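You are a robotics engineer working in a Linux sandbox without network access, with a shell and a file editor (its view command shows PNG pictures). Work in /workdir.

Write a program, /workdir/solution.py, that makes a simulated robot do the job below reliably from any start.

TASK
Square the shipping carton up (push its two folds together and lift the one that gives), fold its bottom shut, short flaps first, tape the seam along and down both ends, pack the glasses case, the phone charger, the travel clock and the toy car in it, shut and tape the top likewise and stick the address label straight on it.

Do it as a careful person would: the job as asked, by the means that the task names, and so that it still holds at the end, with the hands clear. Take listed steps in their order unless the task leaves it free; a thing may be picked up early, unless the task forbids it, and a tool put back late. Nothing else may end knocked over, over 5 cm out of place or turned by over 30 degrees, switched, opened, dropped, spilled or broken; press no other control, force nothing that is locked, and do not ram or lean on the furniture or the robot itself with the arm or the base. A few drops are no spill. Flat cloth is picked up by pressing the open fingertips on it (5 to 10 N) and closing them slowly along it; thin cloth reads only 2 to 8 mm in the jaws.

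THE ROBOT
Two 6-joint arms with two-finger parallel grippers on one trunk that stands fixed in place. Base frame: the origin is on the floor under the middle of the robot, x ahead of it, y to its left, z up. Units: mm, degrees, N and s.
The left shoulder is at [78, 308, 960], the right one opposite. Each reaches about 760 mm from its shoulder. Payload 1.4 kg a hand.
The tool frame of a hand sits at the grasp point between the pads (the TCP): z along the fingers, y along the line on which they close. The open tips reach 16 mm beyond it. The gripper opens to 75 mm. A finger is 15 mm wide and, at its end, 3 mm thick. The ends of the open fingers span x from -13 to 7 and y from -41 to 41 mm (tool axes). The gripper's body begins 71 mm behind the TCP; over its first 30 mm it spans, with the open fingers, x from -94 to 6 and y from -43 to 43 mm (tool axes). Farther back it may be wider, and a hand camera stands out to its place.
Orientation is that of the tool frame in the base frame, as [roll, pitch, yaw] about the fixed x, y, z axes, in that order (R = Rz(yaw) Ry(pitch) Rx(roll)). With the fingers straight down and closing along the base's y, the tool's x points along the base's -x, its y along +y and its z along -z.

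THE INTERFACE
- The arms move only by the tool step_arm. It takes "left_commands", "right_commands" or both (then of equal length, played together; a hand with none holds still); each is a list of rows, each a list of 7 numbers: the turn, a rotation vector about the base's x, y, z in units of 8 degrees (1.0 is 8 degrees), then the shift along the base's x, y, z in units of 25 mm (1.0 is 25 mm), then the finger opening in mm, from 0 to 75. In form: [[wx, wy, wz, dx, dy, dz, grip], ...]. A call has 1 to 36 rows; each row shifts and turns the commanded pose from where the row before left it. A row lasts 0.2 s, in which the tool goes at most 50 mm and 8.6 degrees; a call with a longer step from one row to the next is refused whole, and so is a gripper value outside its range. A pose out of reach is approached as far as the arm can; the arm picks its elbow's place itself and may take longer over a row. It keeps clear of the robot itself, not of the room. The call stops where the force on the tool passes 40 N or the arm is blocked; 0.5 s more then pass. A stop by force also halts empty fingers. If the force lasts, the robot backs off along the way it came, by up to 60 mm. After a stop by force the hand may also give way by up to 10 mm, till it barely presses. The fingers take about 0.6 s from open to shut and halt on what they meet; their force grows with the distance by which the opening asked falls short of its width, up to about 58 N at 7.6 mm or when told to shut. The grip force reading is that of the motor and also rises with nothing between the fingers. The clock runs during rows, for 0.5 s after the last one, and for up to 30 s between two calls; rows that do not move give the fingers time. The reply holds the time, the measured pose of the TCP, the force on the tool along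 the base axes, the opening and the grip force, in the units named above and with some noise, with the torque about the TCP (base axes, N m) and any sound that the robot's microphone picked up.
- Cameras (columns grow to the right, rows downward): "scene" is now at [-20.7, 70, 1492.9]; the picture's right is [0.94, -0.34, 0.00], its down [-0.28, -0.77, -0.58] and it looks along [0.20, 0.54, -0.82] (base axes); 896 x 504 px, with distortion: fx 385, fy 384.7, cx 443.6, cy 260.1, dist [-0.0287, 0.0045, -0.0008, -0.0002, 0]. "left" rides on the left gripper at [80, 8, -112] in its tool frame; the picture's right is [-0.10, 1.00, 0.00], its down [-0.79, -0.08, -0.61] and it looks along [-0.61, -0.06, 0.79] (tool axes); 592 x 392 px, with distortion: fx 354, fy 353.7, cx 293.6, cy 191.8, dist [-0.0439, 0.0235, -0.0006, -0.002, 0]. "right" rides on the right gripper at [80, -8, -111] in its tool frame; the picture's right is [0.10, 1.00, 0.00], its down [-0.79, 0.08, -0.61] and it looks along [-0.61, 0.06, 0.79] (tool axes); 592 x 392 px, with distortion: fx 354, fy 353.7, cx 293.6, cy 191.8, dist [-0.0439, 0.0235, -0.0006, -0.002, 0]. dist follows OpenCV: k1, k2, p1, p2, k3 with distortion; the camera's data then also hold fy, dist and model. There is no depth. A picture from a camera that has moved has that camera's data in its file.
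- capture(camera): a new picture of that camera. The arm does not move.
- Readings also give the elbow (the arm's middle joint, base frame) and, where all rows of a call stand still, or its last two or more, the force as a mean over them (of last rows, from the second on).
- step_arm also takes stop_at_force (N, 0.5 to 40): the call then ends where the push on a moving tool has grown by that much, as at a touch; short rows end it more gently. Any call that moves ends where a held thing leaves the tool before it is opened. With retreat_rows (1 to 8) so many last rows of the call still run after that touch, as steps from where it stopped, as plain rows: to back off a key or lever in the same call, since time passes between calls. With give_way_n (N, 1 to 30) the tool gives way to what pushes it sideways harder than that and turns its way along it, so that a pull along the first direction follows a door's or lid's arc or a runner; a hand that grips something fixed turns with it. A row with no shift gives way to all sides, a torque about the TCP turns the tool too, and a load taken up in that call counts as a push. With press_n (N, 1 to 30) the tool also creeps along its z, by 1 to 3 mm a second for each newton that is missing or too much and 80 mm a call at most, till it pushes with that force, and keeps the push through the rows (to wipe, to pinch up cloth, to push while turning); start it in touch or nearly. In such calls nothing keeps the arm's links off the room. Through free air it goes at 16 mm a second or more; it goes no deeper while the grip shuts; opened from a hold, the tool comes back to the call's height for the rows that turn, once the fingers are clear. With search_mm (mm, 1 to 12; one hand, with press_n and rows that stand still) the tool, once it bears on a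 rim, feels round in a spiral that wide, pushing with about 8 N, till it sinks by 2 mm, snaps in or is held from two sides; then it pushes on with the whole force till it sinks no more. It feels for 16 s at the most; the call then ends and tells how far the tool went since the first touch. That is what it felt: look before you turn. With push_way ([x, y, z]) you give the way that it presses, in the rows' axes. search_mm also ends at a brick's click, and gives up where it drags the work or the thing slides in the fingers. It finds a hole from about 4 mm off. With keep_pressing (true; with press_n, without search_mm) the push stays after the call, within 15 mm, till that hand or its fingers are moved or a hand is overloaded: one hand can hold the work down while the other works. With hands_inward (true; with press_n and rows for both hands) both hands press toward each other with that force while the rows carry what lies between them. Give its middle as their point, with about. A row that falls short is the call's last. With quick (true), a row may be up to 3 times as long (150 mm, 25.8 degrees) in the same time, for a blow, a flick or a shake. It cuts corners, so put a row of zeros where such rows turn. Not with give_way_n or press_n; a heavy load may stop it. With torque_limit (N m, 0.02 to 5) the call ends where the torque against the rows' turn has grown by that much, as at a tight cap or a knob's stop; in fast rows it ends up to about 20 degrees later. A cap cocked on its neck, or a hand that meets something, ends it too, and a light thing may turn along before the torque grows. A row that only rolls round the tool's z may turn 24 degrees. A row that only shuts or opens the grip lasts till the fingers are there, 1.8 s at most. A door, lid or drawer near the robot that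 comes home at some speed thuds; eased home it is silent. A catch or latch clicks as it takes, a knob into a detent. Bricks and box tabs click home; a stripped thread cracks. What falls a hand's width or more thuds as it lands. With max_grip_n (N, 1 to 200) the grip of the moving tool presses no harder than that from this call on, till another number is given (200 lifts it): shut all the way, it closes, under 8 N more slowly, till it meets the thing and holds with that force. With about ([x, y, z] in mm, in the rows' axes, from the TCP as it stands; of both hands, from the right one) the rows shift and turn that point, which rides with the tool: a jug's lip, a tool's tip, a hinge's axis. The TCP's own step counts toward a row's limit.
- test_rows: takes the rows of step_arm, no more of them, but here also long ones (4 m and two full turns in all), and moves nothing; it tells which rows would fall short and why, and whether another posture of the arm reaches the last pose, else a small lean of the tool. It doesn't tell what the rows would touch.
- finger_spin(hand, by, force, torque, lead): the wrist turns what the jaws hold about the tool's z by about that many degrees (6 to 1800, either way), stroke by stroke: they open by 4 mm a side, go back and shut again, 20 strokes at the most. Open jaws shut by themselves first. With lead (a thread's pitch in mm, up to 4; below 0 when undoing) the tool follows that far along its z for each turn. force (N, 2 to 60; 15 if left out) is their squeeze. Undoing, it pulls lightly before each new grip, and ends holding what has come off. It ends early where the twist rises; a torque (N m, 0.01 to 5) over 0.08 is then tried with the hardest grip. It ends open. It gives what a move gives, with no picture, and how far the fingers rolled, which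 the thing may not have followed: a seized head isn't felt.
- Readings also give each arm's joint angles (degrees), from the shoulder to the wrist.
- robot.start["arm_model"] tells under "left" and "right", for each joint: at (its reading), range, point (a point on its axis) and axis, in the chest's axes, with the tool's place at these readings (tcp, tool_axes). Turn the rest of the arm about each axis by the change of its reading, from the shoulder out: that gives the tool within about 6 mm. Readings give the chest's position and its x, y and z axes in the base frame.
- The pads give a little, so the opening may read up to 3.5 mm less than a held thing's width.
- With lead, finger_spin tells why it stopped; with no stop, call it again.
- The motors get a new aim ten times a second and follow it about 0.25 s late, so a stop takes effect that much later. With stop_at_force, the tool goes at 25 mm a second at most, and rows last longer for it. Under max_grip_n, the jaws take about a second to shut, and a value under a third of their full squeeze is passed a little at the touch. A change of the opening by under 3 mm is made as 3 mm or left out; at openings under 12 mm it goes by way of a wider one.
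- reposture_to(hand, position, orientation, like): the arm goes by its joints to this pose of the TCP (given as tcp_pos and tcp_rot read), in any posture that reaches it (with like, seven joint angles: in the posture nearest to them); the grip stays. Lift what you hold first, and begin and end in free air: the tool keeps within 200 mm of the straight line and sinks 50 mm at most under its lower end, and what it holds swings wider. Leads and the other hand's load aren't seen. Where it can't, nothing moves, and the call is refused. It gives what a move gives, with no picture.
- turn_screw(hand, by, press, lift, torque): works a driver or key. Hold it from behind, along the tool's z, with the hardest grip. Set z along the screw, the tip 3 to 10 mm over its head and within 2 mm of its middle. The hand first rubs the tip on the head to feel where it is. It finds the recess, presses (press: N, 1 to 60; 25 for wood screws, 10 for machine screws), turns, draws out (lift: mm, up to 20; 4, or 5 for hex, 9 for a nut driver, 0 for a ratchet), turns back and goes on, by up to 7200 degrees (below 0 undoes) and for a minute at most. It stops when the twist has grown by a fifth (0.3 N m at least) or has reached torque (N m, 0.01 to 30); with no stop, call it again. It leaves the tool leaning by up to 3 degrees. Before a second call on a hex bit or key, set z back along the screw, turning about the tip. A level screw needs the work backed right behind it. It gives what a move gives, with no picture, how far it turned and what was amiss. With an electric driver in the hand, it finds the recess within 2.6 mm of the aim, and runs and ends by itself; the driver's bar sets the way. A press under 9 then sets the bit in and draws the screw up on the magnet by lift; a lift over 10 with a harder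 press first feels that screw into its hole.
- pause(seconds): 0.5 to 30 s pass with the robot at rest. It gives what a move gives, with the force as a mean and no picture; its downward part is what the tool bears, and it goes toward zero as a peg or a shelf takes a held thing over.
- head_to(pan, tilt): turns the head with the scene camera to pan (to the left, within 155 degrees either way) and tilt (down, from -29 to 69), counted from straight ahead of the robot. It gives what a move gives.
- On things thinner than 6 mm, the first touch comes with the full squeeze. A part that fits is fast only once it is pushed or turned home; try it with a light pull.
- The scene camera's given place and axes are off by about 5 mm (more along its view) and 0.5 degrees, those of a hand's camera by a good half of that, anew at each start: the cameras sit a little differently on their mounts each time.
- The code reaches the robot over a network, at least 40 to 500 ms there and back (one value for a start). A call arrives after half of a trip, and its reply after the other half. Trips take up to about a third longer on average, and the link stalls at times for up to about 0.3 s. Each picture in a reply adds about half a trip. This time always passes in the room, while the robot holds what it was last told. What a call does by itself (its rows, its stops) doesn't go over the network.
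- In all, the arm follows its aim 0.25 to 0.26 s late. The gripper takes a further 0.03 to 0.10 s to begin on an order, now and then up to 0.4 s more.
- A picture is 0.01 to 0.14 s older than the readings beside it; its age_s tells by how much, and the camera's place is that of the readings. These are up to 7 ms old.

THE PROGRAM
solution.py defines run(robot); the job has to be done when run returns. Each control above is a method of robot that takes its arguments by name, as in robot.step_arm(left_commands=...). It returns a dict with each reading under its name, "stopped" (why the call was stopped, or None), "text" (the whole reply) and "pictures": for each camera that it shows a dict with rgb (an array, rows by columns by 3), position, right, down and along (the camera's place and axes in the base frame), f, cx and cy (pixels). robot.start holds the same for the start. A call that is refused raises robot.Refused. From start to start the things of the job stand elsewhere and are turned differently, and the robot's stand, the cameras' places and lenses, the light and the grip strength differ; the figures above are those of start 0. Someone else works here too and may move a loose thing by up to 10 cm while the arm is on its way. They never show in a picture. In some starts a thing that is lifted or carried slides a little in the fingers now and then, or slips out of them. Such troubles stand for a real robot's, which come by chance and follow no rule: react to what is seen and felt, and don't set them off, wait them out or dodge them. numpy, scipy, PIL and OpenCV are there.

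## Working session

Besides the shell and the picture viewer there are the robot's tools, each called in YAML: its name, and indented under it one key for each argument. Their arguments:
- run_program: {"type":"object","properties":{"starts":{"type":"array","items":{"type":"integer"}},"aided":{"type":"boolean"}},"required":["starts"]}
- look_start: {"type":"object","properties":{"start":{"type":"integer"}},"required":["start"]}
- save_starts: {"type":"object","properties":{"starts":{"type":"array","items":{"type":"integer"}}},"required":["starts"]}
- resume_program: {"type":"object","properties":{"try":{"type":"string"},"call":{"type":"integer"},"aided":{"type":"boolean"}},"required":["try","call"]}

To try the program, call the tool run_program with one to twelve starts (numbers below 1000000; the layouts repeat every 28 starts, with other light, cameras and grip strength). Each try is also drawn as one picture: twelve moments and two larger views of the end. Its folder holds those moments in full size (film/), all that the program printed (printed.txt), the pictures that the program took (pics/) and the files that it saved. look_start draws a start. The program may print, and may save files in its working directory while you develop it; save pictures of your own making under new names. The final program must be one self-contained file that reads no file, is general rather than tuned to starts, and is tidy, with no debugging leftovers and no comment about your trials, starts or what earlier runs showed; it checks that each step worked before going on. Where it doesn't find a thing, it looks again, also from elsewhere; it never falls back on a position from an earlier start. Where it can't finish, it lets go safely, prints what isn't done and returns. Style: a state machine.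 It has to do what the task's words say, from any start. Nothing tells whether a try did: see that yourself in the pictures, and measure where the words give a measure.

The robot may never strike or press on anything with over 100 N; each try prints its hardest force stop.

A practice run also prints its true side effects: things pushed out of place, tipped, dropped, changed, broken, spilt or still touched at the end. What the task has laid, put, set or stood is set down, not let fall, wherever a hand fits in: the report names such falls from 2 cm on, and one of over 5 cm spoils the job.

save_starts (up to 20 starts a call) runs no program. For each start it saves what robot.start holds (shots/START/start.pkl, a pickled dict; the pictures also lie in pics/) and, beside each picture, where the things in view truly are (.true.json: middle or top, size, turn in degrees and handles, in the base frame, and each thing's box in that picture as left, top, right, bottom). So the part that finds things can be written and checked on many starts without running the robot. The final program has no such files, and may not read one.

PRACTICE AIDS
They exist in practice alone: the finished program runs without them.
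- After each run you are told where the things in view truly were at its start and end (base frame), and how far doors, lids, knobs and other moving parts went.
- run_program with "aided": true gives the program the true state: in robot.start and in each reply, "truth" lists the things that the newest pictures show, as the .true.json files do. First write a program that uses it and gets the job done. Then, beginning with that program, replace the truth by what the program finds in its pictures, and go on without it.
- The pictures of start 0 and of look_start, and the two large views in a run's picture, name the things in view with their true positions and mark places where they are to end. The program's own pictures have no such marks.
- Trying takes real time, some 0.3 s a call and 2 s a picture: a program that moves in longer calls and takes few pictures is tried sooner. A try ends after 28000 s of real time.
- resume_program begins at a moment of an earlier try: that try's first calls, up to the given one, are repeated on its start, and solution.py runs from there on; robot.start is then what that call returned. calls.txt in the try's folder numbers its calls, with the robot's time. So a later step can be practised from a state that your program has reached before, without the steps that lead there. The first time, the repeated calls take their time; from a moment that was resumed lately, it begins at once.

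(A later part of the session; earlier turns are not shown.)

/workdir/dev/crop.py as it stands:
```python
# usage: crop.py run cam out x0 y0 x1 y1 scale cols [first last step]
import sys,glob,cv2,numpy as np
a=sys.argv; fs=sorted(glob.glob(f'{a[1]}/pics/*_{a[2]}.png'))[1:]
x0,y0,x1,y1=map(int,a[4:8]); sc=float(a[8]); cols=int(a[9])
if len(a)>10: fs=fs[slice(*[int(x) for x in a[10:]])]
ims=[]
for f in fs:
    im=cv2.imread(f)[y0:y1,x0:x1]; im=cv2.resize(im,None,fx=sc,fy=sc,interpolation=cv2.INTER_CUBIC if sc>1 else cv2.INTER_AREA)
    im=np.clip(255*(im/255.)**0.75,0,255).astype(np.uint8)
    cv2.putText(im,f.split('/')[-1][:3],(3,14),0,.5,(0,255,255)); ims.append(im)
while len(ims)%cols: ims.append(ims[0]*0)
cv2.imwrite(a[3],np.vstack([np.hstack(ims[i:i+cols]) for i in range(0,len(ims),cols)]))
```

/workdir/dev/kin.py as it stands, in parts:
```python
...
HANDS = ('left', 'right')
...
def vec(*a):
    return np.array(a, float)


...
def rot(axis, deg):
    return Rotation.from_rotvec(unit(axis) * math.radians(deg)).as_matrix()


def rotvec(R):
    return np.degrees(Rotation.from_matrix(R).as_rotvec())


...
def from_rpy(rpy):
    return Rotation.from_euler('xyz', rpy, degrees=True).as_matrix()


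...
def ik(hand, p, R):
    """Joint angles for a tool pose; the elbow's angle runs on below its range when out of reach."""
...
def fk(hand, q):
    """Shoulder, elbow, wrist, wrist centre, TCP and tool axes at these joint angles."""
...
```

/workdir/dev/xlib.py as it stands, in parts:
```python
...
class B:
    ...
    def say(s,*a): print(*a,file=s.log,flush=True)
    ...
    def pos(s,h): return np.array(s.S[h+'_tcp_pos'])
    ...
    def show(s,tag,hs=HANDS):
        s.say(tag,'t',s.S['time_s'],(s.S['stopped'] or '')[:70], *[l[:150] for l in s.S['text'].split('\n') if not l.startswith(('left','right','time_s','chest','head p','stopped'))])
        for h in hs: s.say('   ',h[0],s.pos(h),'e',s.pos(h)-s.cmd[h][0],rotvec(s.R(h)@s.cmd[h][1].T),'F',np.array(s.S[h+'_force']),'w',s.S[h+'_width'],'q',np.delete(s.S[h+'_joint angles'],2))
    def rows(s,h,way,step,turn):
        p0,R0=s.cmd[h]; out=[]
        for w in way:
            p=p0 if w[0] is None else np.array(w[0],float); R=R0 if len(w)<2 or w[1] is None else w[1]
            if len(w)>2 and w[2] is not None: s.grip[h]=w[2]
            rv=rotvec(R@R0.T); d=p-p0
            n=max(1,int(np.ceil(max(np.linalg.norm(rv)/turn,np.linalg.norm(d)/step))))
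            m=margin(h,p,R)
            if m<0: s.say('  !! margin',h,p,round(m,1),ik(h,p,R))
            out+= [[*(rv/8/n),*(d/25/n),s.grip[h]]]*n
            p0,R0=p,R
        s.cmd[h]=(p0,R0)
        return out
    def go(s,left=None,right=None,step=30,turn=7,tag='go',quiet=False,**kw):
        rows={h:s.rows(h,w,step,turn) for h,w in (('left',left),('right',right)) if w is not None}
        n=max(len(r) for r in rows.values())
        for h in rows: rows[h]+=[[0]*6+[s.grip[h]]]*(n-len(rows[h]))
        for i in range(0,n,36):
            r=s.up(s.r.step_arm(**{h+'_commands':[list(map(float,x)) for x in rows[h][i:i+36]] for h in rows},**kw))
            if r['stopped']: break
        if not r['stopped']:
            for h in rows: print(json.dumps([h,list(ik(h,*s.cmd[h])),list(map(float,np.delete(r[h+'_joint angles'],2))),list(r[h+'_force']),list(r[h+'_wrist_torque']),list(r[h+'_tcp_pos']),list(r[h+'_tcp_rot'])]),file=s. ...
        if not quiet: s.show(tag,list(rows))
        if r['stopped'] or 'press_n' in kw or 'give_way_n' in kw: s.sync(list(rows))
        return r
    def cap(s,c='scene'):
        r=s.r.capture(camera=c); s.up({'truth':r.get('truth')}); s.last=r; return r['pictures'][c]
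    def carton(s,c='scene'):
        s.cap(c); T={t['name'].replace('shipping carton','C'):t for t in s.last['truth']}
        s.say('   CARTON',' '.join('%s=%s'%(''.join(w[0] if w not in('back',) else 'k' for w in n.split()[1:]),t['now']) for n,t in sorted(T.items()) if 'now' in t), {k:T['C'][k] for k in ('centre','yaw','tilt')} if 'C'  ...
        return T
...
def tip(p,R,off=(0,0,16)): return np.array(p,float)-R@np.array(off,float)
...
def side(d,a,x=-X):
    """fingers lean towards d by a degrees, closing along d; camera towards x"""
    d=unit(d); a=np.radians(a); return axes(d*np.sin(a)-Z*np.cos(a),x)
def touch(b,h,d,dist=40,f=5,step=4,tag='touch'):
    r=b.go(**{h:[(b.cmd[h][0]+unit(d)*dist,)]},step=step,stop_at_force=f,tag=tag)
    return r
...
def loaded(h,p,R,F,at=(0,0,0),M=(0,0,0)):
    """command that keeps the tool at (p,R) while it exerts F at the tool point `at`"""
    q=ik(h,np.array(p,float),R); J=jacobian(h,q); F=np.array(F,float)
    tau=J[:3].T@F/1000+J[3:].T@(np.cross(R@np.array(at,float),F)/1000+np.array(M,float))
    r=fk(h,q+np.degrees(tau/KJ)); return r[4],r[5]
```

run_program:
  starts: [27,10]

```text
start 27: the program ran to its end; ended at 90 s after 63 calls; force stops 0; side effects: none; picture: runs/017_start27/film.png
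truly, at the start (base frame, mm): shipping carton middle [448.0, 25.0, 742.0], turned -88.0 degrees; glasses case middle [306.0, -433.0, 762.0], turned 170.0 degrees; shipping carton inside top [404.0, 24.0, 818.0], turned -88.0 degrees; phone charger middle [401.0, -361.0, 758.0], turned 164.0 degrees; travel clock middle [328.0, -342.0, 772.0], turned 173.0 degrees; toy car middle [252.0, -325.0, 763.0], turned 171.0 degrees; address label middle [514.0, -417.0, 815.0], turned -96.0 degrees; lost property tray middle [316.0, -388.0, 747.0], turned 168.0 degrees; shipping carton left bottom flap middle [362.0, 58.0, 748.0], turned to 0.0 degrees (shut 90.0, open 0.0); shipping carton front bottom flap middle [359.0, 22.0, 742.0], turned to 0.0 degrees (shut 90.0, open 0.0); shipping carton back bottom flap middle [364.0, -127.0, 751.0], turned to 0.0 degrees (shut 90.0, open 0.0); shipping carton right bottom flap middle [369.0, -162.0, 744.0], turned to -0.0 degrees (shut 90.0, open 0.0); shipping carton left wall middle [447.0, 60.0, 748.0], turned to 2.0 degrees (shut 90.0, open 0.0); shipping carton right wall middle [453.0, -160.0, 744.0], turned to 2.0 degrees (shut 90.0, open 0.0); label feeder middle [540.0, -420.0, 777.0], turned -96.0 degrees; shipping carton back wall middle [452.0, -125.0, 751.0], turned to 178.0 degrees (shut 90.0, open 0.0)
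truly, at the end (base frame, mm): shipping carton middle [448.0, 25.0, 742.0], turned -88.0 degrees; glasses case middle [306.0, -433.0, 762.0], turned 170.0 degrees; shipping carton inside top [404.0, 24.0, 818.0], turned -88.0 degrees; phone charger middle [401.0, -361.0, 758.0], turned 164.0 degrees; travel clock middle [328.0, -342.0, 772.0], turned 173.0 degrees; toy car middle [252.0, -325.0, 763.0], turned 171.0 degrees; address label middle [514.0, -417.0, 815.0], turned -96.0 degrees; label feeder middle [540.0, -420.0, 777.0], turned -96.0 degrees; red tape gun middle [549.0, 262.0, 769.0], turned -29.0 degrees; lost property tray middle [316.0, -388.0, 747.0], turned 168.0 degrees; shipping carton left top flap middle [532.0, 63.0, 748.0], turned to 0.0 degrees (shut 90.0, open 0.0); shipping carton left wall middle [447.0, 60.0, 748.0], turned to 2.0 degrees (shut 90.0, open 0.0); shipping carton front top flap middle [537.0, 28.0, 742.0], turned to 0.0 degrees (shut 90.0, open 0.0); shipping carton left bottom flap middle [362.0, 58.0, 748.0], turned to 0.0 degrees (shut 90.0, open 0.0); shipping carton right wall middle [453.0, -160.0, 744.0], turned to 2.0 degrees (shut 90.0, open 0.0); shipping carton right bottom flap middle [369.0, -162.0, 744.0], turned to -0.0 degrees (shut 90.0, open 0.0)
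truly, parts that move: shipping carton left bottom flap turns from 90 (shut) to 0 (open) degrees: 0 at the start, 0 to 0 on the way, 0 at the end; shipping carton front bottom flap turns from 90 (shut) to 0 (open) degrees: 0 at the start, 0 to 0 on the way, 0 at the end; shipping carton back bottom flap turns from 90 (shut) to 0 (open) degrees: 0 at the start, 0 to 0 on the way, 0 at the end; shipping carton right bottom flap turns from 90 (shut) to 0 (open) degrees: -0 at the start, -0 to -0 on the way, -0 at the end; shipping carton left wall turns from 90 (shut) to 0 (open) degrees: 2 at the start, 2 to 2 on the way, 2 at the end; shipping carton right wall turns from 90 (shut) to 0 (open) degrees: 2 at the start, 2 to 2 on the way, 2 at the end; shipping carton back wall turns from 90 (shut) to 0 (open) degrees: 178 at the start, 178 to 178 on the way, 178 at the end; shipping carton right top flap turns from 90 (shut) to 0 (open) degrees: -0 at the start, -0 to -0 on the way, -0 at the end

start 10: the program ran to its end; ended at 80 s after 63 calls; force stops 0; side effects: none; picture: runs/017_start10/film.png
truly, at the start (base frame, mm): glasses case middle [438.0, -317.0, 762.0], turned -81.0 degrees; shipping carton inside top [457.0, 83.0, 818.0], turned -96.0 degrees; phone charger middle [338.0, -251.0, 758.0], turned -87.0 degrees; travel clock middle [344.0, -327.0, 772.0], turned -78.0 degrees; toy car middle [354.0, -404.0, 763.0], turned -80.0 degrees; address label middle [580.0, -325.0, 815.0], turned -82.0 degrees; lost property tray middle [392.0, -323.0, 747.0], turned -83.0 degrees; shipping carton back bottom flap middle [398.0, -61.0, 751.0], turned to 0.0 degrees (shut 90.0, open 0.0); shipping carton front bottom flap middle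 [413.0, 88.0, 742.0], turned to 0.0 degrees (shut 90.0, open 0.0); shipping carton left bottom flap middle [421.0, 122.0, 748.0], turned to 0.0 degrees (shut 90.0, open 0.0); shipping carton right bottom flap middle [398.0, -97.0, 744.0], turned to -0.0 degrees (shut 90.0, open 0.0); shipping carton right wall middle [482.0, -106.0, 744.0], turned to 2.0 degrees (shut 90.0, open 0.0); shipping carton back wall middle [486.0, -71.0, 751.0], turned to 178.0 degrees (shut 90.0, open 0.0); shipping carton left wall middle [505.0, 114.0, 748.0], turned to 2.0 degrees (shut 90.0, open 0.0); label feeder middle [606.0, -322.0, 777.0], turned -82.0 degrees; shipping carton right top flap middle [567.0, -114.0, 744.0], turned to -0.0 degrees (shut 90.0, open 0.0)
truly, at the end (base frame, mm): glasses case middle [438.0, -317.0, 762.0], turned -81.0 degrees; shipping carton inside top [457.0, 83.0, 818.0], turned -96.0 degrees; phone charger middle [338.0, -251.0, 758.0], turned -87.0 degrees; travel clock middle [344.0, -327.0, 772.0], turned -78.0 degrees; toy car middle [354.0, -404.0, 763.0], turned -80.0 degrees; address label middle [580.0, -325.0, 815.0], turned -82.0 degrees; shipping carton back top flap middle [575.0, -80.0, 751.0], turned to 0.0 degrees (shut 90.0, open 0.0); shipping carton back wall middle [486.0, -71.0, 751.0], turned to 178.0 degrees (shut 90.0, open 0.0); label feeder middle [606.0, -322.0, 777.0], turned -82.0 degrees; red tape gun middle [485.0, 282.0, 769.0], turned -5.0 degrees; shipping carton back bottom flap middle [398.0, -61.0, 751.0], turned to 0.0 degrees (shut 90.0, open 0.0); shipping carton front top flap middle [590.0, 69.0, 742.0], turned to 0.0 degrees (shut 90.0, open 0.0); carton leaflet middle [787.0, 65.0, 873.0], turned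 -97.0 degrees; shipping carton left top flap middle [590.0, 105.0, 748.0], turned to 0.0 degrees (shut 90.0, open 0.0); shipping carton left wall middle [505.0, 114.0, 748.0], turned to 2.0 degrees (shut 90.0, open 0.0); lost property tray middle [392.0, -323.0, 747.0], turned -83.0 degrees
truly, parts that move: shipping carton back bottom flap turns from 90 (shut) to 0 (open) degrees: 0 at the start, 0 to 0 on the way, 0 at the end; shipping carton front bottom flap turns from 90 (shut) to 0 (open) degrees: 0 at the start, 0 to 0 on the way, 0 at the end; shipping carton left bottom flap turns from 90 (shut) to 0 (open) degrees: 0 at the start, 0 to 0 on the way, 0 at the end; shipping carton right bottom flap turns from 90 (shut) to 0 (open) degrees: -0 at the start, -0 to -0 on the way, -0 at the end; shipping carton right wall turns from 90 (shut) to 0 (open) degrees: 2 at the start, 2 to 2 on the way, 2 at the end; shipping carton back wall turns from 90 (shut) to 0 (open) degrees: 178 at the start, 178 to 178 on the way, 178 at the end; shipping carton left wall turns from 90 (shut) to 0 (open) degrees: 2 at the start, 2 to 2 on the way, 2 at the end; shipping carton right top flap turns from 90 (shut) to 0 (open) degrees: -0 at the start, -0 to -0 on the way, -0 at the end
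```

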